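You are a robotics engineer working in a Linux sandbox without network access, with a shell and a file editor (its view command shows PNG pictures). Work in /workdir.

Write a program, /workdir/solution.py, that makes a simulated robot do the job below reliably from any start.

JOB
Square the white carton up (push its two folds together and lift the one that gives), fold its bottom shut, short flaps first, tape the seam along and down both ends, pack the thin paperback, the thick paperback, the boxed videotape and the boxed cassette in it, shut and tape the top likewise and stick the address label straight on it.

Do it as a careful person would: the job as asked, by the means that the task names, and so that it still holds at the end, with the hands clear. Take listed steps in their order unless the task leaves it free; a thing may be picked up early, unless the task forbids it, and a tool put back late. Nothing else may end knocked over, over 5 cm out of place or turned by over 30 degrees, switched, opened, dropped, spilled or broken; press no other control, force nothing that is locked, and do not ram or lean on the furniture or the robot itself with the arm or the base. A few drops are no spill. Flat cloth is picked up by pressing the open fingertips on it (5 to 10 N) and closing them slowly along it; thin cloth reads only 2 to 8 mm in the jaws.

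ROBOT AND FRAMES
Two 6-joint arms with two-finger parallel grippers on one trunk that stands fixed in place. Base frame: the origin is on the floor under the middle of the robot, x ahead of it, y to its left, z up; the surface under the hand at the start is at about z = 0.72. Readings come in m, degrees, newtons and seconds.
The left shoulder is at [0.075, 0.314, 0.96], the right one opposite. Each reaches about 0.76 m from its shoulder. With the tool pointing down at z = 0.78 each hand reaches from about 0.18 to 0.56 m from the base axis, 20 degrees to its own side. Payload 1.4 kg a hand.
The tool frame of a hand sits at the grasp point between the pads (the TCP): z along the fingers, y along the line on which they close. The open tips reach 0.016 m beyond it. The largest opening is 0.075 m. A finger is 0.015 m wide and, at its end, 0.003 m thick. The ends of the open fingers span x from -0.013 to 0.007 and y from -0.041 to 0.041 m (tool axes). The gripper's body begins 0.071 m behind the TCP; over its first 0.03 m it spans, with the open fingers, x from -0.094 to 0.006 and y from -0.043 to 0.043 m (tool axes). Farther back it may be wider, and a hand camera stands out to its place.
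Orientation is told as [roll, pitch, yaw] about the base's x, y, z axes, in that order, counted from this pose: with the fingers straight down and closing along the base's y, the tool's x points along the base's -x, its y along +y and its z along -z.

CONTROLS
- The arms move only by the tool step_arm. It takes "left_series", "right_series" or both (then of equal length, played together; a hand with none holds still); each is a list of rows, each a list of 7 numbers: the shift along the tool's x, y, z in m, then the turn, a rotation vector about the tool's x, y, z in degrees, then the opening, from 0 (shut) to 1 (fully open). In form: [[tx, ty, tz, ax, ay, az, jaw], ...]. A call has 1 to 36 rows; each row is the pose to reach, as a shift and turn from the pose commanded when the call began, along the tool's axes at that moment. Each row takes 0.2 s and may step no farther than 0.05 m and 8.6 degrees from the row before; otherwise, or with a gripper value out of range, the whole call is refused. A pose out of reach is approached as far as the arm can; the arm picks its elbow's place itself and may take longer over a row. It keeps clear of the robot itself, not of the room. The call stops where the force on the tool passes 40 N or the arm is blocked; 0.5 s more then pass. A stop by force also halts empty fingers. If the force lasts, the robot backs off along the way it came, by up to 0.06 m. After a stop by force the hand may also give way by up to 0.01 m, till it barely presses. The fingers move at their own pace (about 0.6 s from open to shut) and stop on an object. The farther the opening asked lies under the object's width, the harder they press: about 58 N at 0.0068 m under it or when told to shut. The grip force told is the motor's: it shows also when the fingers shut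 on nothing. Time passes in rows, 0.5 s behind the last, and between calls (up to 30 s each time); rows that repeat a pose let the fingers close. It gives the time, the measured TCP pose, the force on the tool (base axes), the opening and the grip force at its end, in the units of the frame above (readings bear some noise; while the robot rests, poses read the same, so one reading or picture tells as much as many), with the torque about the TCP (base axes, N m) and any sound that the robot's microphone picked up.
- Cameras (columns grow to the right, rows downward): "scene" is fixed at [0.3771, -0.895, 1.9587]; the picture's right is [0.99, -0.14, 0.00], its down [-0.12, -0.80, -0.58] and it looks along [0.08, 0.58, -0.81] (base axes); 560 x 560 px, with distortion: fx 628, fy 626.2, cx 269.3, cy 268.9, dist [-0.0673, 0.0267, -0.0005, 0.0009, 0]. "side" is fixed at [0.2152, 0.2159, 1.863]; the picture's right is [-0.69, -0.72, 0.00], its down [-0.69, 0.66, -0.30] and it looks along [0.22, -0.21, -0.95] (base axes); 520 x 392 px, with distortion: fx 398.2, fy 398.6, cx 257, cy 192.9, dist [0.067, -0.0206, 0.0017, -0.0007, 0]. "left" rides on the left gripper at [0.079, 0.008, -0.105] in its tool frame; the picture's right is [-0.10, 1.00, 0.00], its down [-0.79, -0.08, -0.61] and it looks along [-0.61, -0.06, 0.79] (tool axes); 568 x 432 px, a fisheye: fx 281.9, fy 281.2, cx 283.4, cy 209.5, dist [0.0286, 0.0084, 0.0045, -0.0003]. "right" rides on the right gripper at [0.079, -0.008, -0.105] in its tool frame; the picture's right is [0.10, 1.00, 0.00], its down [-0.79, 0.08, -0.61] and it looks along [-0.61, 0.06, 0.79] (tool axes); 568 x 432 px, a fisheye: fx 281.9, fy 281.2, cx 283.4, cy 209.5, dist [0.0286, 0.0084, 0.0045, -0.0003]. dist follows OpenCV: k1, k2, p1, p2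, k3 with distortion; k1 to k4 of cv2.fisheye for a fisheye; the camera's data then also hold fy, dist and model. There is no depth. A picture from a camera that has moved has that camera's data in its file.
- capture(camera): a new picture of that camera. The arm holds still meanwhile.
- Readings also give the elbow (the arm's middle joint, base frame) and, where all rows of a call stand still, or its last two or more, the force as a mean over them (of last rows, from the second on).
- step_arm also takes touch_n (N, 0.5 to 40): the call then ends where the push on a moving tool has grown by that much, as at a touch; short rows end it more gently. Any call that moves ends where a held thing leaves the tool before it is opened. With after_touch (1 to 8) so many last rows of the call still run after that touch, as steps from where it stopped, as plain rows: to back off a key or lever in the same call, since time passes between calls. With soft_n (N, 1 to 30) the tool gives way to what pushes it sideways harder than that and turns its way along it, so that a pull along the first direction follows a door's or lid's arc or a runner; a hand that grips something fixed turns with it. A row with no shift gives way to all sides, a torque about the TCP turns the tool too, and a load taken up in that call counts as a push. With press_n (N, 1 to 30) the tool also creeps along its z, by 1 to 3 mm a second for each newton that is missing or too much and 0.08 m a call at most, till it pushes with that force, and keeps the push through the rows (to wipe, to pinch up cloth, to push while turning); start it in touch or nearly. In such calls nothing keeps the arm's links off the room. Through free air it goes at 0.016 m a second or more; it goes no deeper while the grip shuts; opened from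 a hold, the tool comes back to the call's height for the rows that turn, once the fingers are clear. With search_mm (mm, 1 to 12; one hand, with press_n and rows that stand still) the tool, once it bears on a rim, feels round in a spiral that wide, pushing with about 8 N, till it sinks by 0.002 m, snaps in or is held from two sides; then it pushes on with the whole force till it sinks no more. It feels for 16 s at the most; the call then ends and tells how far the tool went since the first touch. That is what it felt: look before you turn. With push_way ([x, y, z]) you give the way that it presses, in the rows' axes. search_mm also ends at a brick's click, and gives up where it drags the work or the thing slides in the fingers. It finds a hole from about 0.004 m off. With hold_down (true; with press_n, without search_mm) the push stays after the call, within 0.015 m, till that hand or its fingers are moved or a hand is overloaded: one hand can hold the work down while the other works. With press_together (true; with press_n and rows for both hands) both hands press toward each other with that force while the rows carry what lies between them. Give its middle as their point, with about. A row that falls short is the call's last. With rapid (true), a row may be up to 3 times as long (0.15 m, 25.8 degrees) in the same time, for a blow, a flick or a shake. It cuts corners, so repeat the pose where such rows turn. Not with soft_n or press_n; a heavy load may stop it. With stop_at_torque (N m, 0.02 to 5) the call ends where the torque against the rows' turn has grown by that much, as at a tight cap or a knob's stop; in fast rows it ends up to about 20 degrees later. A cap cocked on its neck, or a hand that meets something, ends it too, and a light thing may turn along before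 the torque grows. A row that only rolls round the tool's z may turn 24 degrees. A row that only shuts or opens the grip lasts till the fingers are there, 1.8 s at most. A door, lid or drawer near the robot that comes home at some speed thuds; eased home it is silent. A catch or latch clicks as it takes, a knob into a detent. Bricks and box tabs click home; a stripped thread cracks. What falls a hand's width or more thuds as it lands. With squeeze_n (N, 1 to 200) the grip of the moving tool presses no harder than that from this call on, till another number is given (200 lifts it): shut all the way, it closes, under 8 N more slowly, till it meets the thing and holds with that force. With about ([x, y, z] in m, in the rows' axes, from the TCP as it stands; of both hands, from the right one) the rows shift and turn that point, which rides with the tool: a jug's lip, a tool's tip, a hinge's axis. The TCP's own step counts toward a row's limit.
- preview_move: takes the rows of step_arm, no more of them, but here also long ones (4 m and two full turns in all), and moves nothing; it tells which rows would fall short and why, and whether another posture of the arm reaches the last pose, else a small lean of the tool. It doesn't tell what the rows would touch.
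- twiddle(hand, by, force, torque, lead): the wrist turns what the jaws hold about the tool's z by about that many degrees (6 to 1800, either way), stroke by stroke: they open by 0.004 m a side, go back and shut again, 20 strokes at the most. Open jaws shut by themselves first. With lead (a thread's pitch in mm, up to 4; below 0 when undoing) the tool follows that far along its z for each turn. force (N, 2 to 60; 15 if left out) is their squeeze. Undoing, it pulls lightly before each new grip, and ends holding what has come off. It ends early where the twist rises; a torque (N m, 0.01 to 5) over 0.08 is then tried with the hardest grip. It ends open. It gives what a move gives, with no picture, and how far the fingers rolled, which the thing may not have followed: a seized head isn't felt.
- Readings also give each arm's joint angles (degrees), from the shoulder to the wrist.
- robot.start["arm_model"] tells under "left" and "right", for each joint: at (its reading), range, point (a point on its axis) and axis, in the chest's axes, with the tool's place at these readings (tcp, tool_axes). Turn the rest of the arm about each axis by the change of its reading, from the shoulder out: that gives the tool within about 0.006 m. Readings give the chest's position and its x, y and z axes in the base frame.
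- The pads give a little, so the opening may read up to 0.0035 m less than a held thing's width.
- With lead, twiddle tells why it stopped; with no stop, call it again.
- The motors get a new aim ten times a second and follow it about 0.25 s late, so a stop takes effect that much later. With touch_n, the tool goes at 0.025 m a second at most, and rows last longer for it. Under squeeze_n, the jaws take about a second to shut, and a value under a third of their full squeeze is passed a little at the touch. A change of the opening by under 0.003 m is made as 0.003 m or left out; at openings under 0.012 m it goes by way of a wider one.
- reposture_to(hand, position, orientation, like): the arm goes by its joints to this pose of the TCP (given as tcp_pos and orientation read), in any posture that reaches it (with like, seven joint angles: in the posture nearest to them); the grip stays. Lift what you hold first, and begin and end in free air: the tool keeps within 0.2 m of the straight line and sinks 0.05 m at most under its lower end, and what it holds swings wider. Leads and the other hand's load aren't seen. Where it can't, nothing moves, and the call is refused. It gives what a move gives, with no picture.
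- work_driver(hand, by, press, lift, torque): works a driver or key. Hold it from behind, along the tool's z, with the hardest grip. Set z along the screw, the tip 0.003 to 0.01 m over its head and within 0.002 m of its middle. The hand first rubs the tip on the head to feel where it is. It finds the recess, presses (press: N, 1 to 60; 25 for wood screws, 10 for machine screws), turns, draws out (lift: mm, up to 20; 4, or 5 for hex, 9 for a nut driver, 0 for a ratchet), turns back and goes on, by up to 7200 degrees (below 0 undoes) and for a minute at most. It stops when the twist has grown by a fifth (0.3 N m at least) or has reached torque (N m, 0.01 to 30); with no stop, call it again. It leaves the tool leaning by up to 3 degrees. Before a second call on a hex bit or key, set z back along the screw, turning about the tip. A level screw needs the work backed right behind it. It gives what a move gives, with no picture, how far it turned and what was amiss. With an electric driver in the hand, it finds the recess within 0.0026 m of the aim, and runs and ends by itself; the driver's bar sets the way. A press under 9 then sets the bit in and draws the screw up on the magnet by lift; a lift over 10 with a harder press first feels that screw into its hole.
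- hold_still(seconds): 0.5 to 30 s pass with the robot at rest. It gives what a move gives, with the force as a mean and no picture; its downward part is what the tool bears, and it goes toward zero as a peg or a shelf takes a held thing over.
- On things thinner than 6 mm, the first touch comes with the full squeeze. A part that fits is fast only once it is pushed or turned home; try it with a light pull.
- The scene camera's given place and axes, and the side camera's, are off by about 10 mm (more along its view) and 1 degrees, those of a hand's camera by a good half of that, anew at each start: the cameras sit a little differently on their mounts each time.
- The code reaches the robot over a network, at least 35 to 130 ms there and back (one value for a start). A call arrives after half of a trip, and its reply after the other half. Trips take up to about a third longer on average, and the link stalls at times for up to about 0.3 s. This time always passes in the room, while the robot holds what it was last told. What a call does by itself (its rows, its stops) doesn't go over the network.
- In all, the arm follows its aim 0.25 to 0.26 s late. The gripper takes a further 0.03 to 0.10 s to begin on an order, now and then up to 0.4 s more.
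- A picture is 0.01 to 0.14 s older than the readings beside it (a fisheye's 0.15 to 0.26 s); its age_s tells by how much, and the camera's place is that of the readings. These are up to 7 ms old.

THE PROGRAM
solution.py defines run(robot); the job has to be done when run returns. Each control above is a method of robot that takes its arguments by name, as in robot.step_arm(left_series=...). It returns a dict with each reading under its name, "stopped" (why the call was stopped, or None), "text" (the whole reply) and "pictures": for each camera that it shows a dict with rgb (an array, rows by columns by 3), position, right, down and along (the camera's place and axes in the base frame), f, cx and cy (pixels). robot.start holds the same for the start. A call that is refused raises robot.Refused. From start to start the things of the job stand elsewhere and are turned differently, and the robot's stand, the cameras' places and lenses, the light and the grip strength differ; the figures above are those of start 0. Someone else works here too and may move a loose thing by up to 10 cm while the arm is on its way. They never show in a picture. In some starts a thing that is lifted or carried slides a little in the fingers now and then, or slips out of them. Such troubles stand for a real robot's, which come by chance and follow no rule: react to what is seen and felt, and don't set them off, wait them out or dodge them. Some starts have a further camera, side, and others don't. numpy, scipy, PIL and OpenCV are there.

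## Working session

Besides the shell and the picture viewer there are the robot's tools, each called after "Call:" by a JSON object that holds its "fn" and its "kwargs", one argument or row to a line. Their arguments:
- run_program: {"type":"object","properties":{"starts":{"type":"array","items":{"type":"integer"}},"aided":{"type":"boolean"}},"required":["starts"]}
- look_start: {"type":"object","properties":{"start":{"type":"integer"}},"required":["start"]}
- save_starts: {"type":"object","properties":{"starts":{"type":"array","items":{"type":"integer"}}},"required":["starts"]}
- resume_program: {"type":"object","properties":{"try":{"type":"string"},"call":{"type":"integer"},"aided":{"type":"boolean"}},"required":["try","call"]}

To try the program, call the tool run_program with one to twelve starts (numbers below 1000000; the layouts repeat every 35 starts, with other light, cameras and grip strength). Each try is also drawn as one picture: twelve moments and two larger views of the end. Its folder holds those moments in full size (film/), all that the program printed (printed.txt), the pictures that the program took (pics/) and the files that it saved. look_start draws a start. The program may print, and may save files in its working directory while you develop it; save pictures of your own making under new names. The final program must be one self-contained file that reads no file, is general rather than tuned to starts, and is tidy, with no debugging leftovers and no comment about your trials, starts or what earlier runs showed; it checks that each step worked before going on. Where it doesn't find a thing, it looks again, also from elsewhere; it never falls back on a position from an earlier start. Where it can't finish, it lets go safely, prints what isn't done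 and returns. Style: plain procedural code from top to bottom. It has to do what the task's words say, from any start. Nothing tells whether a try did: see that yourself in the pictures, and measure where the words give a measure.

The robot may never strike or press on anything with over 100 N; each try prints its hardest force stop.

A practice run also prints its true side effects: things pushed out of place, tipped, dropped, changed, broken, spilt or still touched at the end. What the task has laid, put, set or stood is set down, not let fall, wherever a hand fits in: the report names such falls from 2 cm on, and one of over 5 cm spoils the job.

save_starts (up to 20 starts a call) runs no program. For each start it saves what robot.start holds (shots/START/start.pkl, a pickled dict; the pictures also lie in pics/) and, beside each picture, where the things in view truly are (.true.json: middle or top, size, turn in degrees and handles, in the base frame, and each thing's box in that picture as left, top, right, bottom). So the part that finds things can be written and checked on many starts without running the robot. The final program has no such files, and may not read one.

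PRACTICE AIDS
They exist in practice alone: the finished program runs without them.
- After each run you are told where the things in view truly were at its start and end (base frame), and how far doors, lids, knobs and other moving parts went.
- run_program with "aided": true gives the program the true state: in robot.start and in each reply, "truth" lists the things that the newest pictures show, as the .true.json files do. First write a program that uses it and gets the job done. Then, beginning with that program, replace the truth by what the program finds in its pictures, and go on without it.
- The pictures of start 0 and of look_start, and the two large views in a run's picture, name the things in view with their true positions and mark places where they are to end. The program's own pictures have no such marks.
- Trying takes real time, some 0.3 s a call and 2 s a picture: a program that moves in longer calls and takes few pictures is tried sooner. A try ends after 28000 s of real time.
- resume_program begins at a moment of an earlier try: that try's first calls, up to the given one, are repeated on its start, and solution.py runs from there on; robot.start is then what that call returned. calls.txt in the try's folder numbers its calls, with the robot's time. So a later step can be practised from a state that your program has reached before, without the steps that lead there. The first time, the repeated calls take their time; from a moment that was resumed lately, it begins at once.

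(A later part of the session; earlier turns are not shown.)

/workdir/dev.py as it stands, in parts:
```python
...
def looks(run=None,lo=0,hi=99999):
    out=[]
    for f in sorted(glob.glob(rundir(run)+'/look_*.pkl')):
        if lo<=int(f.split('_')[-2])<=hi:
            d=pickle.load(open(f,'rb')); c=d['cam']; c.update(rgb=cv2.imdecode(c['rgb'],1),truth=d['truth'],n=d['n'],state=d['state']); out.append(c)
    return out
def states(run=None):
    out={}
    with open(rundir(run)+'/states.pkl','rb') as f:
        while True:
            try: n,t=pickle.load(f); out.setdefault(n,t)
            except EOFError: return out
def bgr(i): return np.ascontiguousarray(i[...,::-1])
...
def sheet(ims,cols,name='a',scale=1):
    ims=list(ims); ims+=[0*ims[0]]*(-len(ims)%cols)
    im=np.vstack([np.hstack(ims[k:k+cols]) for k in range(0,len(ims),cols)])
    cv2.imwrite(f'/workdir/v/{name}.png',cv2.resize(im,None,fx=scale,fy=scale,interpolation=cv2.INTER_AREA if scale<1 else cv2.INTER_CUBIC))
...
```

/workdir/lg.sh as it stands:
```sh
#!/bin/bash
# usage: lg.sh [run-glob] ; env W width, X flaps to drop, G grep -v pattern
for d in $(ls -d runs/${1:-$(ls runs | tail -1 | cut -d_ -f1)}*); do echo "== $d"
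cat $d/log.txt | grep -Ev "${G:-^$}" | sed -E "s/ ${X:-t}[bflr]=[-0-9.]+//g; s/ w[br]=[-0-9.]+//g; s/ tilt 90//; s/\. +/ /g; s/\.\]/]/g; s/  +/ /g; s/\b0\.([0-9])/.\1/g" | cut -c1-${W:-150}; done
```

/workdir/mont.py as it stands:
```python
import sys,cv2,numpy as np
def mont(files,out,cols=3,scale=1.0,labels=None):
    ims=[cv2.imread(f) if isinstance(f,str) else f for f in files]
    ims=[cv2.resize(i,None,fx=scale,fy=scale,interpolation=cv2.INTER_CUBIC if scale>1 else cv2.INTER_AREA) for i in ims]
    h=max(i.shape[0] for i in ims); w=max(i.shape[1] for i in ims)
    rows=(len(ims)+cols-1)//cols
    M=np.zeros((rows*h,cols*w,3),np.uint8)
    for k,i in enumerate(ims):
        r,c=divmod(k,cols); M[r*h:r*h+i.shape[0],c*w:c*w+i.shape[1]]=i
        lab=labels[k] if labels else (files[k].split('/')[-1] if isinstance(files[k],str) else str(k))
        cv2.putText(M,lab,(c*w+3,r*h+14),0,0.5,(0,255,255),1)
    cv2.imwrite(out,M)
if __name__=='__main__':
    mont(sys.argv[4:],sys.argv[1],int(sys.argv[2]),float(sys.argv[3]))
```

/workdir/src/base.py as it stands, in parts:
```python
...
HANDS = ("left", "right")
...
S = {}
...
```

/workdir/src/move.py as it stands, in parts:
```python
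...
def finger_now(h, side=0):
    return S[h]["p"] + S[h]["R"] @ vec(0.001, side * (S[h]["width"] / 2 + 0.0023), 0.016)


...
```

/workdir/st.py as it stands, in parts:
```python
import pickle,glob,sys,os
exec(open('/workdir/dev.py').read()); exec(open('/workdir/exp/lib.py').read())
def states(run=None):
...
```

Call:
{"fn": "run_program", "kwargs": {
  "starts": [0,2,3,6,7,8],
  "aided": true
}}

```text
start 0: the program ran to its end; ended at 1084 s after 760 calls; force stops 0; side effects: none; picture: runs/095_start0/film.png
truly, at the start (base frame, m): white carton middle [0.461, 0.038, 0.722], turned -67.0 degrees; thin paperback middle [0.429, 0.401, 0.782], turned -59.0 degrees; white carton inside top [0.409, 0.016, 0.798], turned -67.0 degrees; thick paperback middle [0.457, 0.353, 0.783], turned -59.0 degrees; boxed videotape middle [0.488, 0.302, 0.78], turned -59.0 degrees; boxed cassette middle [0.515, 0.257, 0.763], turned -59.0 degrees; address label middle [0.405, -0.487, 0.803], turned -84.0 degrees; white carton front bottom flap middle [0.368, -0.002, 0.722], turned to 0.0 degrees (shut 90.0, open 0.0); white carton left bottom flap middle [0.358, 0.032, 0.728], turned to 0.0 degrees (shut 90.0, open 0.0); white carton back bottom flap middle [0.428, -0.14, 0.731], turned to 0.0 degrees (shut 90.0, open 0.0); white carton right bottom flap middle [0.445, -0.17, 0.724], turned to -0.0 degrees (shut 90.0, open 0.0); white carton left wall middle [0.447, 0.071, 0.728], turned to 2.0 degrees (shut 90.0, open 0.0); white carton back wall middle [0.521, -0.099, 0.731], turned to 178.0 degrees (shut 90.0, open 0.0); white carton right wall middle [0.535, -0.132, 0.724], turned to 2.0 degrees (shut 90.0, open 0.0); blue tape gun middle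 [0.454, -0.339, 0.757], turned 8.0 degrees; order rack middle [0.472, 0.329, 0.735], turned -59.0 degrees
truly, at the end (base frame, m): white carton middle [0.496, -0.049, 0.785], turned -93.0 degrees; address label middle [0.398, -0.043, 0.85], turned -4.0 degrees; white carton right top flap middle [0.415, -0.119, 0.844], turned to 89.8 degrees (shut 90.0, open 0.0); white carton back top flap middle [0.38, -0.043, 0.848], turned to 90.1 degrees (shut 90.0, open 0.0); white carton right wall middle [0.413, -0.157, 0.785], turned to 89.8 degrees (shut 90.0, open 0.0); white carton front top flap middle [0.458, -0.047, 0.848], turned to 90.1 degrees (shut 90.0, open 0.0); white carton left top flap middle [0.423, 0.028, 0.844], turned to 89.8 degrees (shut 90.0, open 0.0); white carton back wall middle [0.342, -0.041, 0.785], turned to 90.2 degrees (shut 90.0, open 0.0); white carton left wall middle [0.425, 0.066, 0.785], turned to 89.8 degrees (shut 90.0, open 0.0); blue tape gun middle [0.452, -0.34, 0.757], turned 8.0 degrees; order rack middle [0.472, 0.329, 0.735], turned -59.0 degrees; taping board middle [0.463, -0.413, 0.724], turned -84.0 degrees; label feeder middle [0.431, -0.484, 0.765], turned -84.0 degrees
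truly, parts that move: white carton front bottom flap turns from 90 (shut) to 0 (open) degrees: 0 at the start, -1.8 to 90.3 on the way, 90 at the end; white carton left bottom flap turns from 90 (shut) to 0 (open) degrees: 0 at the start, 0 to 106.5 on the way, 89.7 at the end; white carton back bottom flap turns from 90 (shut) to 0 (open) degrees: 0 at the start, -17.5 to 90.3 on the way, 90 at the end; white carton right bottom flap turns from 90 (shut) to 0 (open) degrees: -0 at the start, -2.1 to 125 on the way, 89.7 at the end; white carton left wall turns from 90 (shut) to 0 (open) degrees: 2 at the start, 2 to 135.1 on the way, 89.8 at the end; white carton back wall turns from 90 (shut) to 0 (open) degrees: 178 at the start, 45 to 178 on the way, 90.2 at the end; white carton right wall turns from 90 (shut) to 0 (open) degrees: 2 at the start, 2 to 135.1 on the way, 89.8 at the end; white carton left top flap turns from 90 (shut) to 0 (open) degrees: 0 at the start, 0 to 94.1 on the way, 89.8 at the end

start 2: the program crashed; ended at 1072 s after 747 calls; force stops 0; side effects: none; picture: runs/095_start2/film.png
truly, at the start (base frame, m): white carton middle [0.394, 0.095, 0.722], turned -90.0 degrees; thin paperback middle [0.353, 0.474, 0.782], turned -88.0 degrees; white carton inside top [0.337, 0.095, 0.798], turned -90.0 degrees; thick paperback middle [0.356, 0.418, 0.783], turned -88.0 degrees; boxed videotape middle [0.358, 0.359, 0.78], turned -88.0 degrees; boxed cassette middle [0.361, 0.306, 0.763], turned -88.0 degrees; address label middle [0.345, -0.398, 0.803], turned -90.0 degrees; blue tape gun middle [0.409, -0.256, 0.757], turned 2.0 degrees; label feeder middle [0.371, -0.398, 0.765], turned -90.0 degrees; taping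 board middle [0.41, -0.33, 0.724], turned -90.0 degrees; white carton right wall middle [0.394, -0.09, 0.724], turned to 2.0 degrees (shut 90.0, open 0.0); white carton right top flap middle [0.492, -0.09, 0.724], turned to -0.0 degrees (shut 90.0, open 0.0); white carton right bottom flap middle [0.297, -0.09, 0.724], turned to -0.0 degrees (shut 90.0, open 0.0); white carton back wall middle [0.394, -0.055, 0.731], turned to 178.0 degrees (shut 90.0, open 0.0); order rack middle [0.357, 0.39, 0.735], turned -88.0 degrees; white carton back top flap middle [0.496, -0.055, 0.731], turned to 0.0 degrees (shut 90.0, open 0.0)
truly, at the end (base frame, m): white carton middle [0.499, -0.022, 0.785], turned -93.0 degrees; address label middle [0.345, -0.398, 0.803], turned -90.0 degrees; label feeder middle [0.371, -0.398, 0.765], turned -90.0 degrees; taping board middle [0.41, -0.33, 0.724], turned -90.0 degrees; blue tape gun middle [0.407, -0.259, 0.757], turned 0.0 degrees; white carton left top flap middle [0.425, 0.055, 0.844], turned to 89.9 degrees (shut 90.0, open 0.0); white carton left wall middle [0.427, 0.093, 0.785], turned to 89.7 degrees (shut 90.0, open 0.0); white carton back top flap middle [0.383, -0.017, 0.848], turned to 90.0 degrees (shut 90.0, open 0.0); white carton back wall middle [0.345, -0.015, 0.785], turned to 90.3 degrees (shut 90.0, open 0.0); white carton front top flap middle [0.46, -0.02, 0.848], turned to 90.2 degrees (shut 90.0, open 0.0); white carton right wall middle [0.417, -0.13, 0.785], turned to 89.7 degrees (shut 90.0, open 0.0); order rack middle [0.357, 0.39, 0.735], turned -88.0 degrees; white carton right top flap middle [0.418, -0.092, 0.844], turned to 89.9 degrees (shut 90.0, open 0.0); white carton right bottom flap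 middle [0.418, -0.092, 0.725], turned to 89.7 degrees (shut 90.0, open 0.0)
truly, parts that move: white carton right wall turns from 90 (shut) to 0 (open) degrees: 2 at the start, 2 to 135.1 on the way, 89.7 at the end; white carton right top flap turns from 90 (shut) to 0 (open) degrees: -0 at the start, -2 to 94.1 on the way, 89.9 at the end; white carton right bottom flap turns from 90 (shut) to 0 (open) degrees: -0 at the start, -0 to 119.2 on the way, 89.7 at the end; white carton back wall turns from 90 (shut) to 0 (open) degrees: 178 at the start, 45 to 178 on the way, 90.3 at the end; white carton back top flap turns from 90 (shut) to 0 (open) degrees: 0 at the start, -2.2 to 90.3 on the way, 90 at the end; white carton back bottom flap turns from 90 (shut) to 0 (open) degrees: 0 at the start, -26.2 to 90.3 on the way, 90 at the end; white carton front bottom flap turns from 90 (shut) to 0 (open) degrees: 0 at the start, -3.7 to 90.3 on the way, 90 at the end; white carton left bottom flap turns from 90 (shut) to 0 (open) degrees: 0 at the start, 0 to 104.1 on the way, 89.7 at the end
Traceback (most recent call last):
  File "solution.py", line 2342, in run
    stage()
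    ~~~~~^^
  File "solution.py", line 2093, in stick_label
    skew = take_label()
  File "solution.py", line 2082, in take_label
    raise Trouble("the label is not peeled off")
<run_path>.Trouble: the label is not peeled off

start 3: the program ran to its end; ended at 1082 s after 754 calls; force stops 0; side effects: none; picture: runs/095_start3/film.png
truly, at the start (base frame, m): white carton middle [0.452, -0.087, 0.722], turned -86.0 degrees; thin paperback middle [0.428, 0.308, 0.782], turned -31.0 degrees; white carton inside top [0.395, -0.092, 0.798], turned -86.0 degrees; thick paperback middle [0.476, 0.28, 0.783], turned -31.0 degrees; boxed videotape middle [0.527, 0.249, 0.78], turned -31.0 degrees; boxed cassette middle [0.573, 0.223, 0.763], turned -31.0 degrees; address label middle [0.419, -0.56, 0.803], turned -85.0 degrees; white carton left bottom flap middle [0.352, -0.06, 0.728], turned to 0.0 degrees (shut 90.0, open 0.0); white carton front bottom flap middle [0.351, -0.095, 0.722], turned to 0.0 degrees (shut 90.0, open 0.0); white carton back bottom flap middle [0.362, -0.245, 0.731], turned to 0.0 degrees (shut 90.0, open 0.0); white carton left wall middle [0.449, -0.052, 0.728], turned to 2.0 degrees (shut 90.0, open 0.0); white carton back wall middle [0.463, -0.237, 0.731], turned to 178.0 degrees (shut 90.0, open 0.0); white carton left top flap middle [0.546, -0.045, 0.728], turned to 0.0 degrees (shut 90.0, open 0.0); white carton front top flap middle [0.553, -0.08, 0.722], turned to 0.0 degrees (shut 90.0, open 0.0); white carton back top flap middle [0.564, -0.229, 0.731], turned to 0.0 degrees (shut 90.0, open 0.0); order rack middle [0.5, 0.265, 0.735], turned -31.0 degrees
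truly, at the end (base frame, m): white carton middle [0.497, -0.028, 0.785], turned -94.0 degrees; address label middle [0.4, -0.018, 0.85], turned -5.0 degrees; white carton right top flap middle [0.415, -0.096, 0.844], turned to 89.9 degrees (shut 90.0, open 0.0); white carton left top flap middle [0.426, 0.051, 0.844], turned to 89.9 degrees (shut 90.0, open 0.0); white carton back top flap middle [0.382, -0.02, 0.848], turned to 90.2 degrees (shut 90.0, open 0.0); white carton right wall middle [0.412, -0.134, 0.785], turned to 89.8 degrees (shut 90.0, open 0.0); white carton left wall middle [0.429, 0.089, 0.785], turned to 89.8 degrees (shut 90.0, open 0.0); white carton front top flap middle [0.459, -0.026, 0.848], turned to 90.1 degrees (shut 90.0, open 0.0); white carton back wall middle [0.344, -0.017, 0.785], turned to 90.2 degrees (shut 90.0, open 0.0); order rack middle [0.5, 0.265, 0.735], turned -31.0 degrees; blue tape gun middle [0.468, -0.415, 0.757], turned 7.0 degrees; taping board middle [0.478, -0.487, 0.724], turned -85.0 degrees
truly, parts that move: white carton left bottom flap turns from 90 (shut) to 0 (open) degrees: 0 at the start, 0 to 107.7 on the way, 89.7 at the end; white carton front bottom flap turns from 90 (shut) to 0 (open) degrees: 0 at the start, -1.5 to 90.3 on the way, 90.1 at the end; white carton back bottom flap turns from 90 (shut) to 0 (open) degrees: 0 at the start, -19.1 to 90.3 on the way, 90 at the end; white carton left wall turns from 90 (shut) to 0 (open) degrees: 2 at the start, 2 to 135.1 on the way, 89.8 at the end; white carton back wall turns from 90 (shut) to 0 (open) degrees: 178 at the start, 45 to 178 on the way, 90.2 at the end; white carton left top flap turns from 90 (shut) to 0 (open) degrees: 0 at the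 start, 0 to 94.1 on the way, 89.9 at the end; white carton front top flap turns from 90 (shut) to 0 (open) degrees: 0 at the start, -9.2 to 90.3 on the way, 90.1 at the end; white carton back top flap turns from 90 (shut) to 0 (open) degrees: 0 at the start, -1.3 to 90.3 on the way, 90.2 at the end

start 6: the program ran to its end; ended at 1140 s after 790 calls; force stops 0; side effects: none; picture: runs/095_start6/film.png
truly, at the start (base frame, m): white carton middle [0.381, 0.2, 0.722], turned 13.0 degrees; thin paperback middle [0.46, 0.446, 0.782], turned 126.0 degrees; white carton inside top [0.393, 0.145, 0.798], turned 13.0 degrees; thick paperback middle [0.427, 0.491, 0.783], turned 126.0 degrees; boxed videotape middle [0.392, 0.539, 0.78], turned 126.0 degrees; boxed cassette middle [0.36, 0.582, 0.763], turned 126.0 degrees; address label middle [0.381, -0.376, 0.803], turned -79.0 degrees; label feeder middle [0.407, -0.371, 0.765], turned -79.0 degrees; blue tape gun middle [0.415, -0.224, 0.757], turned 13.0 degrees; taping board middle [0.431, -0.296, 0.724], turned -79.0 degrees; order rack middle [0.411, 0.513, 0.735], turned 126.0 degrees; orange t-shirt middle [0.741, -0.402, 0.752], its own corners (two of the hem, then the upper outer ends) [[0.745, -0.481, 0.721], [0.737, -0.409, 0.721], [0.839, -0.353, 0.721], [0.664, -0.457, 0.721]], the middle of its top edge [0.763, -0.318, 0.725], 20% lying open; white carton left top flap middle [0.326, 0.288, 0.728], turned to 0.0 degrees (shut 90.0, open 0.0); white carton front top flap middle [0.359, 0.299, 0.722], turned to 0.0 degrees (shut 90.0, open 0.0); white carton left bottom flap middle [0.368, 0.098, 0.728], turned to 0.0 degrees (shut 90.0, open 0.0); white carton front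 bottom flap middle [0.403, 0.101, 0.722], turned to 0.0 degrees (shut 90.0, open 0.0)
truly, at the end (base frame, m): white carton middle [0.492, -0.002, 0.785], turned -93.0 degrees; address label middle [0.393, 0.004, 0.85], turned -4.0 degrees; white carton right top flap middle [0.412, -0.072, 0.844], turned to 89.9 degrees (shut 90.0, open 0.0); white carton left top flap middle [0.42, 0.076, 0.844], turned to 89.9 degrees (shut 90.0, open 0.0); white carton back top flap middle [0.377, 0.004, 0.848], turned to 90.2 degrees (shut 90.0, open 0.0); white carton right wall middle [0.41, -0.11, 0.785], turned to 89.8 degrees (shut 90.0, open 0.0); white carton left wall middle [0.421, 0.114, 0.785], turned to 89.8 degrees (shut 90.0, open 0.0); blue tape gun middle [0.414, -0.227, 0.757], turned 14.0 degrees; white carton back wall middle [0.339, 0.006, 0.785], turned to 90.2 degrees (shut 90.0, open 0.0); white carton front top flap middle [0.454, 0.0, 0.848], turned to 90.1 degrees (shut 90.0, open 0.0); label feeder middle [0.407, -0.371, 0.765], turned -79.0 degrees; taping board middle [0.432, -0.296, 0.724], turned -79.0 degrees; order rack middle [0.411, 0.514, 0.735], turned 126.0 degrees
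truly, parts that move: white carton left top flap turns from 90 (shut) to 0 (open) degrees: 0 at the start, 0 to 94.1 on the way, 89.9 at the end; white carton front top flap turns from 90 (shut) to 0 (open) degrees: 0 at the start, -9 to 90.3 on the way, 90.1 at the end; white carton left bottom flap turns from 90 (shut) to 0 (open) degrees: 0 at the start, -0.6 to 104.4 on the way, 89.7 at the end; white carton front bottom flap turns from 90 (shut) to 0 (open) degrees: 0 at the start, -6.8 to 90.3 on the way, 90.1 at the end; white carton left wall turns from 90 (shut) to 0 (open) degrees: 2 at the start, 2 to 135 on the way, 89.8 at the end; white carton back wall turns from 90 (shut) to 0 (open) degrees: 178 at the start, 45 to 178 on the way, 90.2 at the end; white carton back top flap turns from 90 (shut) to 0 (open) degrees: 0 at the start, -0.2 to 90.3 on the way, 90.2 at the end; white carton back bottom flap turns from 90 (shut) to 0 (open) degrees: 0 at the start, -11.6 to 90.3 on the way, 90 at the end

start 7: the program crashed; ended at 966 s after 645 calls; force stops 6, the hardest at 50 N; side effects: post audio was dropped, not set down; boxed cassette was let fall 9 cm into its place; picture: runs/095_start7/film.png
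truly, at the start (base frame, m): white carton middle [0.507, 0.041, 0.722], turned -103.0 degrees; thin paperback middle [0.629, 0.469, 0.782], turned -113.0 degrees; white carton inside top [0.452, 0.054, 0.798], turned -103.0 degrees; thick paperback middle [0.607, 0.417, 0.783], turned -113.0 degrees; boxed videotape middle [0.583, 0.363, 0.78], turned -113.0 degrees; boxed cassette middle [0.563, 0.314, 0.763], turned -113.0 degrees; address label middle [0.457, -0.455, 0.803], turned -86.0 degrees; white carton back bottom flap middle [0.375, -0.083, 0.731], turned to 0.0 degrees (shut 90.0, open 0.0); white carton right bottom flap middle [0.372, -0.118, 0.724], turned to -0.0 degrees (shut 90.0, open 0.0); white carton front bottom flap middle [0.409, 0.063, 0.722], turned to 0.0 degrees (shut 90.0, open 0.0); white carton back wall middle [0.474, -0.105, 0.731], turned to 178.0 degrees (shut 90.0, open 0.0); white carton right wall middle [0.467, -0.14, 0.724], turned to 2.0 degrees (shut 90.0, open 0.0); white carton left bottom flap middle [0.42, 0.097, 0.728], turned to 0.0 degrees (shut 90.0, open 0.0); white carton left wall middle [0.515, 0.075, 0.728], turned to 2.0 degrees (shut 90.0, open 0.0); white carton back top flap middle [0.573, -0.128, 0.731], turned to 0.0 degrees (shut 90.0, open 0.0); blue tape gun middle [0.512, -0.309, 0.757], turned 6.0 degrees
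truly, at the end (base frame, m): white carton middle [0.491, 0.028, 0.785], turned -53.0 degrees; thin paperback middle [0.464, 0.009, 0.781], turned -165.0 degrees; thick paperback middle [0.445, -0.016, 0.782], turned -16.0 degrees; boxed videotape middle [0.511, -0.067, 0.894], turned -132.0 degrees; boxed cassette middle [0.41, -0.034, 0.778], turned -57.0 degrees; address label middle [0.458, -0.455, 0.803], turned -86.0 degrees; white carton right top flap middle [0.52, -0.138, 0.848], turned to -84.8 degrees (shut 90.0, open 0.0); white carton front top flap middle [0.492, 0.029, 0.886], turned to -2.2 degrees (shut 90.0, open 0.0); white carton back top flap middle [0.369, -0.065, 0.886], turned to 0.4 degrees (shut 90.0, open 0.0); white carton right wall middle [0.497, -0.108, 0.785], turned to 89.9 degrees (shut 90.0, open 0.0); white carton left top flap middle [0.373, 0.058, 0.878], turned to 25.9 degrees (shut 90.0, open 0.0); white carton back wall middle [0.368, -0.065, 0.785], turned to 90.1 degrees (shut 90.0, open 0.0); white carton right bottom flap middle [0.474, -0.077, 0.725], turned to 89.7 degrees (shut 90.0, open 0.0); white carton left wall middle [0.363, 0.071, 0.785], turned to 89.9 degrees (shut 90.0, open 0.0); white carton front bottom flap middle [0.461, 0.005, 0.722], turned to 90.0 degrees (shut 90.0, open 0.0); white carton back bottom flap middle [0.399, -0.042, 0.722], turned to 90.0 degrees (shut 90.0, open 0.0)
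truly, parts that move: white carton back bottom flap turns from 90 (shut) to 0 (open) degrees: 0 at the start, -18.2 to 90.3 on the way, 90 at the end; white carton right bottom flap turns from 90 (shut) to 0 (open) degrees: -0 at the start, -1.2 to 118.8 on the way, 89.7 at the end; white carton front bottom flap turns from 90 (shut) to 0 (open) degrees: 0 at the start, -4.2 to 90.3 on the way, 90 at the end; white carton back wall turns from 90 (shut) to 0 (open) degrees: 178 at the start, 45 to 178 on the way, 90.1 at the end; white carton right wall turns from 90 (shut) to 0 (open) degrees: 2 at the start, 2 to 135.1 on the way, 89.9 at the end; white carton left bottom flap turns from 90 (shut) to 0 (open) degrees: 0 at the start, 0 to 106.8 on the way, 89.7 at the end; white carton left wall turns from 90 (shut) to 0 (open) degrees: 2 at the start, 2 to 135.1 on the way, 89.9 at the end; white carton back top flap turns from 90 (shut) to 0 (open) degrees: 0 at the start, -0.5 to 1.5 on the way, 0.4 at the end
Traceback (most recent call last):
  File "solution.py", line 2342, in run
    stage()
    ~~~~~^^
  File "solution.py", line 2329, in <lambda>
    return [(f"near {end} flap", crease_near_flap), (f"three {end} flaps", lambda: fold_three_flaps(depth)), (f"last {end} flap", crease_long_flaps),
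                                                                                   ~~~~~~~~~~~~~~~~^^^^^^^
  File "solution.py", line 1421, in fold_three_flaps
    fold_short_flaps(depth)
    ~~~~~~~~~~~~~~~~^^^^^^^
  File "solution.py", line 1366, in fold_short_flaps
    crease_short(2)
    ~~~~~~~~~~~~^^^
  File "solution.py", line 1352, in crease_short
    angle = take_flap("right", k, ways, 40)
  File "solution.py", line 1344, in take_flap
    raise Trouble("a flap is not gripped")
<run_path>.Trouble: a flap is not gripped

start 8: the program crashed; ended at 274 s after 216 calls; force stops 12, the hardest at 54 N; side effects: none; picture: runs/095_start8/film.png
truly, at the start (base frame, m): white carton middle [0.406, 0.115, 0.722], turned -94.0 degrees; thin paperback middle [0.517, 0.347, 0.782], turned 143.0 degrees; white carton inside top [0.349, 0.119, 0.798], turned -94.0 degrees; thick paperback middle [0.472, 0.381, 0.783], turned 143.0 degrees; boxed videotape middle [0.424, 0.416, 0.78], turned 143.0 degrees; boxed cassette middle [0.382, 0.448, 0.763], turned 143.0 degrees; address label middle [0.395, -0.394, 0.803], turned -92.0 degrees; label feeder middle [0.42, -0.395, 0.765], turned -92.0 degrees; blue tape gun middle [0.463, -0.254, 0.757], turned 0.0 degrees; taping board middle [0.462, -0.328, 0.724], turned -92.0 degrees; white carton right wall middle [0.394, -0.07, 0.724], turned to 2.0 degrees (shut 90.0, open 0.0); white carton right top flap middle [0.492, -0.076, 0.724], turned to -0.0 degrees (shut 90.0, open 0.0); white carton right bottom flap middle [0.297, -0.063, 0.724], turned to -0.0 degrees (shut 90.0, open 0.0); white carton back wall middle [0.397, -0.035, 0.731], turned to 178.0 degrees (shut 90.0, open 0.0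); white carton back top flap middle [0.498, -0.041, 0.731], turned to 0.0 degrees (shut 90.0, open 0.0); white carton back bottom flap middle [0.295, -0.028, 0.731], turned to 0.0 degrees (shut 90.0, open 0.0)
truly, at the end (base frame, m): white carton middle [0.36, 0.108, 0.722], turned -84.0 degrees; thin paperback middle [0.517, 0.347, 0.782], turned 143.0 degrees; white carton inside top [0.303, 0.102, 0.798], turned -84.0 degrees; thick paperback middle [0.472, 0.381, 0.783], turned 143.0 degrees; boxed videotape middle [0.424, 0.416, 0.78], turned 143.0 degrees; boxed cassette middle [0.382, 0.448, 0.763], turned 143.0 degrees; address label middle [0.395, -0.394, 0.803], turned -92.0 degrees; white carton left wall middle [0.356, 0.143, 0.728], turned to 2.0 degrees (shut 90.0, open 0.0); white carton left bottom flap middle [0.259, 0.132, 0.728], turned to 0.1 degrees (shut 90.0, open 0.0); white carton right bottom flap middle [0.284, -0.086, 0.724], turned to 0.1 degrees (shut 90.0, open 0.0); white carton front bottom flap middle [0.259, 0.097, 0.722], turned to 0.1 degrees (shut 90.0, open 0.0); blue tape gun middle [0.463, -0.254, 0.757], turned 0.0 degrees; white carton back bottom flap middle [0.276, -0.052, 0.731], turned to 0.2 degrees (shut 90.0, open 0.0); white carton right wall middle [0.381, -0.076, 0.724], turned to 2.0 degrees (shut 90.0, open 0.0); white carton left top flap middle [0.453, 0.154, 0.728], turned to 0.1 degrees (shut 90.0, open 0.0); white carton back wall middle [0.377, -0.041, 0.731], turned to 178.0 degrees (shut 90.0, open 0.0)
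truly, parts that move: white carton right wall turns from 90 (shut) to 0 (open) degrees: 2 at the start, 2 to 3.3 on the way, 2 at the end; white carton right top flap turns from 90 (shut) to 0 (open) degrees: -0 at the start, -0 to -0 on the way, -0 at the end; white carton right bottom flap turns from 90 (shut) to 0 (open) degrees: -0 at the start, -0.1 to 0.1 on the way, 0.1 at the end; white carton back wall turns from 90 (shut) to 0 (open) degrees: 178 at the start, 176.7 to 178 on the way, 178 at the end; white carton back top flap turns from 90 (shut) to 0 (open) degrees: 0 at the start, 0 to 0.2 on the way, 0.2 at the end; white carton back bottom flap turns from 90 (shut) to 0 (open) degrees: 0 at the start, 0 to 0.2 on the way, 0.2 at the end; white carton front bottom flap turns from 90 (shut) to 0 (open) degrees: 0 at the start, 0 to 0.1 on the way, 0.1 at the end; white carton left bottom flap turns from 90 (shut) to 0 (open) degrees: 0 at the start, 0 to 0.1 on the way, 0.1 at the end
Traceback (most recent call last):
  File "solution.py", line 2342, in run
    stage()
    ~~~~~^^
  File "solution.py", line 1175, in square_up
    raise Trouble("the carton is not squared up")
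<run_path>.Trouble: the carton is not squared up
```

```bash
cd /workdir; W=150 ./lg.sh 095_start2 | tail -21; W=170 ./lg.sh 095_start8 | head -40; cat src/square.py
```

```text
 bring 1 1.0
 find label [ .34 -.392] -.2 .68
 label (array([ .34 , -.392, .72 ]), -.25)
 A 702 [ 344 -394 803] yaw .0 tilt 0 [.076, .114, .0] [.802, .804] {}
 pinch [28 0] -.0
 find label [ .341 -.393] .0 .64
 label (array([ .341, -.393, .72 ]), .0)
 A 713 [ 344 -394 803] yaw .0 tilt 0 [.076, .114, .0] [.802, .804] {}
 pinch [27.3453 -.8821] -.0007
 find label [ .341 -.392] .2 .69
 label (array([ .341, -.392, .72 ]), .25)
 A 724 [ 344 -394 803] yaw .0 tilt 0 [.076, .114, .0] [.802, .804] {}
 pinch [27.3453 -.8821] -.0006
 find label [ .339 -.393] .2 .68
 label (array([ .339, -.393, .72 ]), .25)
 A 733 [ 344 -394 803] yaw .0 tilt 0 [.076, .114, .0] [.802, .804] {}
 pinch [26.6375 -.517 ] -.0008
 find label [ .34 -.394] .2 .66
 label (array([ .34 , -.394, .72 ]), .25)
 A 742 [ 344 -394 803] yaw .0 tilt 0 [.076, .114, .0] [.802, .804] {}
 pinch [26.6375 -.7171] -.0008
== runs/095_start8
 find flat carton [.392 .041] -93.2 .27
 find board [ .453 -.325] -1.8 .15
 find gun [ .361 -.272] 1.0 .09
 find label [ .387 -.392] -2.0 .44
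 find rack [.443 .398] 53.5 .42
#### mark found call 29 t 38.6
 room -.021 [.392 .041 .72 ] -93.25
 slid to [.3504 .0358 .72 ] -84.2794
 find flat carton [.35 .041] -83.0 .15
 room -.0018 [.3504 .0408 .72 ] -83.0294
 slid to [.3538 .0371 .72 ] -83.1611
 find flat carton [.361 .038] -85.7 .15
 room -.0097 [.3608 .0381 .72 ] -85.6611
 slid to [.3521 .0361 .72 ] -83.7889
 find flat carton [.349 .037] -80.3 .15
 room -.0115 [.3491 .0371 .72 ] -80.2889
 slid to [.3535 .036 .72 ] -83.4815
 find flat carton [.355 .034] -83.5 .16
 room .0022 [.3555 .034 .72 ] -83.4815
#### mark placed call 97 t 137.7
 !! call 108 step_arm stopped in row 6 (left hand): the force on the tool passed its limit at 43 N (the readings are from after the stop); the commanded pose is now the m
 !! call 109 step_arm stopped in row 3 (left hand): the force on the tool passed its limit at 50 N (the readings are from after the stop); the commanded pose is now the m
 !! call 110 step_arm stopped in row 4 (left hand): the force on the tool passed its limit at 50 N (the readings are from after the stop); the commanded pose is now the m
 T 40 t=152.8: C[.357, .109, .722] yaw -85.0 tilt 0; bb=0 bl=0 br=.1 wl=2
 span .3681
 !! call 111 step_arm stopped in row 4 (left hand): the force on the tool passed its limit at 54 N (the readings are from after the stop); the commanded pose is now the m
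 find flat carton [.351 .036] -84.2 .19
 room .0018 [.3515 .036 .72 ] -84.2315
#### mark placed call 118 t 160.6
 !! call 129 step_arm stopped in row 5 (left hand): the force on the tool passed its limit at 44 N (the readings are from after the stop); the commanded pose is now the m
 !! call 130 step_arm stopped in row 3 (left hand): the force on the tool passed its limit at 43 N (the readings are from after the stop); the commanded pose is now the m
 !! call 131 step_arm stopped in row 4 (left hand): the force on the tool passed its limit at 52 N (the readings are from after the stop); the commanded pose is now the m
 T 40 t=175.5: C[.357, .109, .722] yaw -85.0 tilt 0; bb=0 bf=.1 bl=0 br=.1 wl=2
 span .3645
 !! call 132 step_arm stopped in row 4 (left hand): the force on the tool passed its limit at 52 N (the readings are from after the stop); the commanded pose is now the m
 find flat carton [.356 .034] -85.2 .11
 room -.0029 [.3565 .034 .72 ] -85.2315
 slid to [.3491 .0345 .72 ] -84.7187
 find flat carton [.355 .036] -83.7 .16


# ---------------------------------------------------------------- squaring the carton up

FOLD = 0.187
BITE_LEAN = 25
BITES = [(0.0034, 0.0084), (0.0026, 0.0074), (0.004, 0.0094), (0.0034, 0.0084)]


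def fold_axes(yaw, lean, pitch):
    return rot(EZ, yaw + 90) @ rot(EX, lean) @ rot(EY, -pitch) @ DOWN


def fold_ways(at, yaw, pitches, heights=BITES[0]):
    """Each hand leans one fingertip on the table beside its fold, which puts the other at the height of the crease."""
    d, floor, ways = rot(EZ, yaw) @ EX, vec(at[0], at[1], TABLE), []
    for side, lean, pitch, height in zip((-1, 1), (20, BITE_LEAN), pitches, heights):
        across = height / sind(lean)
        ways.append(finger(floor + side * (FOLD + 0.006 + across * cosd(lean)) * d, fold_axes(yaw, side * lean, pitch),
                           (across - 0.0046) / 0.075, -side))
    return ways


def flat_rim(at, yaw):
    corners = np.c_[oblong(0, 0, 0.374, 0.276), np.full(4, TABLE + 0.004)] @ rot(EZ, yaw).T + vec(at[0], at[1], 0)
    return np.vstack([line(a, b, 9, 0)[1:] for a, b in zip(corners, np.roll(corners, 1, 0))])


def room_to_square(at, yaw):
    """How much room there is to square the carton up at a place, and the best pitch for each hand."""
    d, floor = rot(EZ, yaw) @ EX, vec(at[0], at[1], TABLE)
    least = min(gap(flat_rim(at, yaw), obstacles("table", "carton")) + 0.008, at[0] - FOLD * abs(d[0]) - 0.07 * abs(d[1]) - S["edge"])
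    pitches = []
    for k, h in enumerate(HANDS):
        options = []
        for pitch in (0, 8, 16):
            later = (finger(floor - 0.045 * d, fold_axes(yaw, -34, pitch), 0, -1),
                     finger(floor + 0.17 * d + 0.15 * EZ, fold_axes(yaw, BITE_LEAN, pitch), 0.2, 1))[k]
            options.append((min(ease(h, [fold_ways(at, yaw, (pitch, pitch))[k], later], "table", "carton"), 0.02) - pitch * 2e-4, pitch))
            if options[-1][0] > 0.0165:
                break
        least = min(least, max(options)[0])
        pitches.append(max(options)[1])
    return least, pitches


def flat_spot():
    return S["carton"]["at"] * vec(1, 1, 0) + TABLE * EZ, heading(S["carton"]["R"][:, 0])


def place_to_square():
    """The roomiest place near by to which the flat carton can slide."""
    (at, yaw), things = flat_spot(), obstacles("table", "carton")
    now, clear = vec(at[0], at[1], yaw), min(gap(flat_rim(at, yaw), things), 0.005)

    def merit(x):
        graze = min(gap(flat_rim(y[:2], y[2]), things) for y in np.linspace(now, x, 8)[1:]) - clear
        return min(room_to_square(x[:2], x[2])[0], 0.014) + 1.5 * min(graze, 0) - 0.02 * np.linalg.norm(x[:2] - at[:2]) - 4e-5 * abs(x[2] - yaw)
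    lane = (S["rack"][0][1] + S["board"][0][1]) / 2
    starts = [(x, lane + y, w) for x in (0.38, 0.43, 0.48) for y in (0, 0.025, 0.05) for w in range(-120, -59, 15)]
    x = search(merit, [now] + starts, (0.02, 0.02, 8), 200)[0]
    return vec(x[0], x[1], TABLE), x[2]


def flat_has_moved():
    if not has_moved("flat carton", flat_spot(), pictures(*HANDS)):
        return False
    find_flat(*flat_spot())
    return True


def find_flat(at, yaw):
    aside(*HANDS)
    put_carton(lying(*spot_of("flat carton", pictures(*HANDS), at, 0.15, yaw, 60), 2))


def slide_flat(to):
    """Drags the flat carton toward a place with a fingertip of each hand pressed on it."""
    at, yaw = flat_spot()
    part = min(1.0, 55 / (abs(to[1] - yaw) + 1e-6))
    to, turn = at + part * (to[0] - at), part * (to[1] - yaw)
    paths = {}
    for h, side in zip(HANDS, (1, -1)):
        def ways(x):
            return [finger(at + t * (to - at) + rot(EZ, (t - 0.5) * turn) @ vec(x[0], side * x[1], 0.01),
                           rot(EZ, heading(at + side * 0.1 * EY - S[h]["shoulder"])) @ rot(EY, -x[2]) @ DOWN, 0.0) for t in np.linspace(0, 1, 5)]
        paths[h] = ways(max(((0, y, tilt) for tilt in (15, 25, 35) for y in (0.1, 0.085)),
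                            key=lambda x: min(ease(h, ways(x), "table", "carton"), 0.02)))
        travel(h, moved(paths[h][0], 0.05 * EZ))
    if flat_has_moved():
        return
    drag = {h: 3 * (path[-1][0] - path[0][0]) / (np.linalg.norm(path[-1][0] - path[0][0]) + 0.003) - 4 * EZ for h, path in paths.items()}
    go(**{h: [moved(path[0], 0.01 * EZ), leaning(h, path[0], -4 * EZ)] for h, path in paths.items()}, step=0.015, rest=1)
    goals = {h: finger_now(h) + path[-1][0] - path[0][0] for h, path in paths.items()}
    go(**{h: [leaning(h, way, drag[h]) for way in path[1:]] for h, path in paths.items()}, step=0.012, rest=1)
    for _ in range(2):
        lack = {h: (goals[h] - finger_now(h)) * vec(1, 1, 0) for h in HANDS}
        go(**{h: (S[h]["aim"][0] + np.clip(lack[h], -0.015, 0.015),) for h in HANDS}, step=0.008, rest=1)
    go(**{h: [(S[h]["p"], S[h]["R"]), (S[h]["p"] + 0.05 * EZ,)] for h in HANDS}, step=0.02)
    log("   slid to", to, yaw + turn)
    find_flat(to, yaw + turn)


def push_folds(at, yaw, pitches, heights):
    """Pushes the folds together and lifts the one that gives till the carton is past square; gives its middle if it opened."""
    d = rot(EZ, yaw) @ EX
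    left, right = fold_ways(at, yaw, pitches, heights)
    go(left=[moved(left, 0.015 * EZ), leaning("left", moved(left, -0.004 * EZ), -6 * EZ)], right=[moved(right, 0.015 * EZ), moved(right, 0.006 * EZ)],
       step=0.012, rest=1)
    for z in np.arange(4, -7, -2) / 1000:
        go(right=moved(right, z * EZ))
        if z < 0.003 and S["right"]["force"][2] > 6.5:
            break
    rising, staying = finger_now("right", 1), finger_now("left", -1)
    staying = (rising - 0.37 * d) * vec(1, 1, 0) + staying[2] * EZ

    def folds(shear, lift=0.002):
        shift = 0.14 * (1 - cosd(min(shear, 90))) * d
        return staying + shift, rising + shift + WIDE * (cosd(shear) - 1) * d + (WIDE * (sind(shear) - sind(2)) + lift) * EZ

    def left_at(p, force, lean=20):
        return leaning("left", finger(p, fold_axes(yaw, -lean, pitches[0]), left[2], -1), force)

    def right_at(p, force, lean=BITE_LEAN):
        return leaning("right", finger(p, fold_axes(yaw, lean, pitches[1]), right[2], 1), force, p)

    def squeeze(*steps):
        pairs = [(folds(shear, lift), push, np.interp(shear, (25, 92), (20, 34))) for shear, push, lift in steps]
        go(left=[left_at(a, push * unit(c - a), lean) for (a, c), push, lean in pairs],
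           right=[right_at(c, push * unit(a - c)) for (a, c), push, _ in pairs], step=0.02, turn=5)
    span = lambda: np.linalg.norm(finger_now("left", -1) - finger_now("right", 1))
    go(left=left_at(staying, 5 * d - 5 * EZ), step=0.008, rest=1)
    go(left=left_at(staying, 11 * d - 4 * EZ), right=right_at(rising, -8 * d - 3 * EZ), step=0.02, turn=5)
    squeeze(*[(2, push, 0.02) for push in (12, 14, 17, 20, 23)], (8, 25, 0.012), (15, 21, 0.005), (25, 14, 0.002), (40, 10, 0.002))
    tt("40"); log("   span", span())
    if not 0.325 < span() < 0.362:
        squeeze((20, 10, 0), (2, 8, 0), (2, 0, 0))
        go(left=[moved(left, 0.01 * EZ), moved(left, 0.06 * EZ)], right=[moved(right, 0.01 * EZ), moved(right, 0.06 * EZ)])
        return None
    squeeze(*[(shear, 8, 0.002) for shear in (50, 60, 70, 80, 92)])
    a, c = folds(92)
    go(left=left_at(a, 0 * d, 34), right=right_at(c, -4 * d - 10 * EZ), step=0.01)
    go(left=[left_at(a - 0.03 * d + 0.02 * EZ, 0 * d, 30), left_at(a - 0.06 * d + 0.21 * EZ, 0 * d)])
    go(right=[right_at(folds(shear)[1], -4 * sind(shear) * d - 10 * EZ, 22 - (shear - 90) * 0.2) for shear in range(100, 141, 10)], step=0.02)
    note(S["robot"].hold_still(seconds=10))
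    go(right=[right_at(folds(shear)[1], 0 * d, 12) for shear in range(135, 70, -10)], step=0.02)
    go(right=moved(S["right"]["aim"] + (None,), 0.02 * d + 0.06 * EZ))
    return staying + 0.25 * d


def square_up():
    slides = 0
    for heights in BITES:
        for _ in range(7):
            at, yaw = flat_spot()
            room, pitches = room_to_square(at, yaw)
            log("   room", room, at, yaw)
            if room < 0.008 - 0.002 * slides:
                to = place_to_square()
                if room_to_square(*to)[0] > room + 0.003:
                    slide_flat(to)
                    slides += 1
                    continue
            mark("placed")
            for h, way in zip(HANDS, fold_ways(at, yaw, pitches, heights)):
                travel(h, moved(way, 0.05 * EZ))
            if not flat_has_moved():
                break
        centre = push_folds(*flat_spot(), pitches, heights)
        if centre is not None:
            aside(*HANDS)
            c = best_fit(pictures(*HANDS), [lying(centre, yaw, 88)], shear=15)
            log("   fit", c["at"], heading(c["R"][:, 0]), c["shear"], c["seen"]); tt("after")
            if c["seen"] > 0.6 and abs(c["shear"] - 90) < 20:
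                return put_carton(c)
        find_flat(at, yaw)
    raise Trouble("the carton is not squared up")
```

```bash
cd /workdir; cat > /tmp/a.py <<'E'
exec(open('/workdir/dev.py').read())
st=states('095_start8')
for n in range(101,112):
    if n in st:
        S.update(st[n]); o=f"{n} {S['last']['time']}"
        for h,s in (('left',-1),('right',1)): o+=f" | {np.round(1000*finger_now(h,s))} e{np.round(1000*(S[h]['p']-S[h]['aim'][0]))} F{np.round(S[h]['force'])} q{np.round(S[h]['q'])}"
        print(re.sub(r'\. ?| +',' ',o).replace('  ',' '))
print(S['edge'],[(k,len(v)) for k,v in S['room'].items()], [np.round(b[0],2) for b in S['room']['far']])
ims=[bgr(c['rgb']) for c in looks('095_start8',98,101) if c['name'] in HANDS]+[cv2.resize(bgr(c['rgb'])[100:380,100:468],(568,432)) for c in looks('095_start8',98,101) if c['name']=='scene']
st=states('095_start2')
for n in range(702,711):
    if n in st:
        S.update(st[n]); h='right'
        print(n,np.round(1000*finger_now(h)),np.round(1000*(S[h]['p']-S[h]['aim'][0])),np.round(S[h]['force']),np.round(S[h]['q']),S[h]['width'],(S['last'].get('stopped') or '')[:40])
ims+=[bgr(c['rgb']) for c in looks('095_start2',700,703) if c['name'] in HANDS]+[cv2.resize(bgr(c['rgb'])[200:480,100:468],(568,432)) for c in looks('095_start2',703,706) if c['name']=='scene']
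sheet(ims,3,scale=0.7)
E
rm -f v/a.png; python3 /tmp/a.py
```

```text
101 143 9 | [333 227 774 ] e[-1 1 1 ] F[-1 -0 2 ] q[ 2 13 143 5 74 13 ] | [ 372 -162 777 ] e[-5 -4 -1 ] F[-1 0 1 ] q[ 9 25 126 12 68 9 ]
102 143 9 | [333 227 774 ] e[-1 1 1 ] F[-1 -0 2 ] q[ 2 13 143 5 74 13 ] | [ 372 -162 777 ] e[-5 -4 -1 ] F[-1 0 1 ] q[ 9 25 126 12 68 9 ]
103 143 9 | [333 227 774 ] e[-1 1 1 ] F[-1 -0 2 ] q[ 2 13 143 5 74 13 ] | [ 372 -162 777 ] e[-5 -4 -1 ] F[-1 0 1 ] q[ 9 25 126 12 68 9 ]
104 146 3 | [325 226 723 ] e[-2 -4 7 ] F[-5 9 33 ] q[ 1 26 145 -7 73 13 ] | [ 376 -159 734 ] e[-1 -1 0 ] F[-2 0 3 ] q[ 10 34 127 1 67 10 ]
105 147 1 | [325 226 723 ] e[-2 -4 7 ] F[-5 8 33 ] q[ 1 26 145 -7 73 13 ] | [ 376 -160 732 ] e[-2 -2 -0 ] F[ 1 -0 3 ] q[ 9 34 128 1 67 10 ]
106 147 9 | [325 226 723 ] e[-2 -4 7 ] F[-5 8 32 ] q[ 1 26 145 -7 73 13 ] | [ 375 -160 730 ] e[-2 -2 0 ] F[-0 -1 3 ] q[ 10 34 128 1 67 10 ]
107 148 6 | [325 226 722 ] e[-2 -4 7 ] F[-5 8 32 ] q[ 1 26 145 -7 73 13 ] | [ 375 -158 730 ] e[-2 -0 2 ] F[-3 -2 8 ] q[ 9 34 128 0 67 10 ]
108 150 2 | [324 225 723 ] e[0 0 0 ] F[-4 6 19 ] q[ 4 25 145 -6 77 15 ] | [ 375 -159 730 ] e[0 0 0 ] F[-1 -2 5 ] q[ 9 35 128 0 66 10 ]
109 151 4 | [325 225 723 ] e[0 0 0 ] F[-4 4 16 ] q[ 4 25 144 -6 77 15 ] | [ 374 -151 733 ] e[0 0 0 ] F[-1 0 0 ] q[ 10 34 128 0 65 11 ]
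110 152 8 | [325 225 724 ] e[0 0 0 ] F[-1 5 9 ] q[ 4 24 144 -6 78 15 ] | [ 368 -140 751 ] e[0 0 0 ] F[-1 -1 2 ] q[ 10 32 128 2 61 12 ]
111 154 1 | [325 225 723 ] e[0 0 0 ] F[-2 2 8 ] q[ 6 24 144 -5 80 15 ] | [ 372 -138 771 ] e[0 0 0 ] F[ 0 -0 2 ] q[ 10 28 127 6 62 12 ]
0.2600000000000001 [('table', 1), ('trunk', 1), ('carton', 12), ('far', 9), ('board', 1), ('gun', 5), ('label', 2), ('rack', 1), ('thin paperback', 1), ('thick paperback', 1), ('boxed videotape', 1), ('boxed cassette', 1)] [array([ 0.89, -0.15,  0.89]), array([ 0.88, -0.1 ,  0.89]), array([ 0.87, -0.05,  0.89]), array([ 0.87, -0.  ,  0.89]), array([0.86, 0.05, 0.89]), array([0.86, 0.1 , 0.89]), array([0.85, 0.15, 0.89]), array([0.84, 0.2 , 0.89]), array([0.87, 0.25, 0.89])]
702 [ 325. -376.  952.] [-1. -0. -1.] [-3. -0. -0.] [-16.  11.  97.  73.  89.   1.] 0.0748 
703 [ 273. -406.  812.] [0. 0. 0.] [ 1. -2.  2.] [-63.   3. 160.  -2.  47.  28.] 0.0378 out of reach
704 [ 273. -406.  812.] [0. 0. 0.] [ 1. -2.  2.] [-63.   3. 160.  -2.  47.  28.] 0.0378 out of reach
705 [ 273. -406.  812.] [0. 0. 0.] [ 1. -2.  2.] [-63.   3. 160.  -2.  47.  28.] 0.0378 out of reach
706 [ 273. -402.  812.] [0. 0. 0.] [ 0. -2.  1.] [-66.   4. 165. -12.  43.  30.] 0.0378 out of reach
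707 [ 276. -402.  812.] [0. 0. 0.] [-1. -0.  3.] [-65.   5. 166. -15.  43.  31.] 0.0378 out of reach
708 [ 276. -400.  812.] [0. 2. 0.] [-1. -2. -2.] [-65.   5. 167. -16.  42.  32.] 0.0 
709 [ 276. -403.  813.] [0. 0. 0.] [ 2. -1. -3.] [-66.   5. 167. -16.  42.  31.] 0.0381 out of reach
710 [ 276. -403.  813.] [0. 0. 0.] [ 2. -1. -3.] [-66.   5. 167. -16.  42.  31.] 0.0381 out of reach
```

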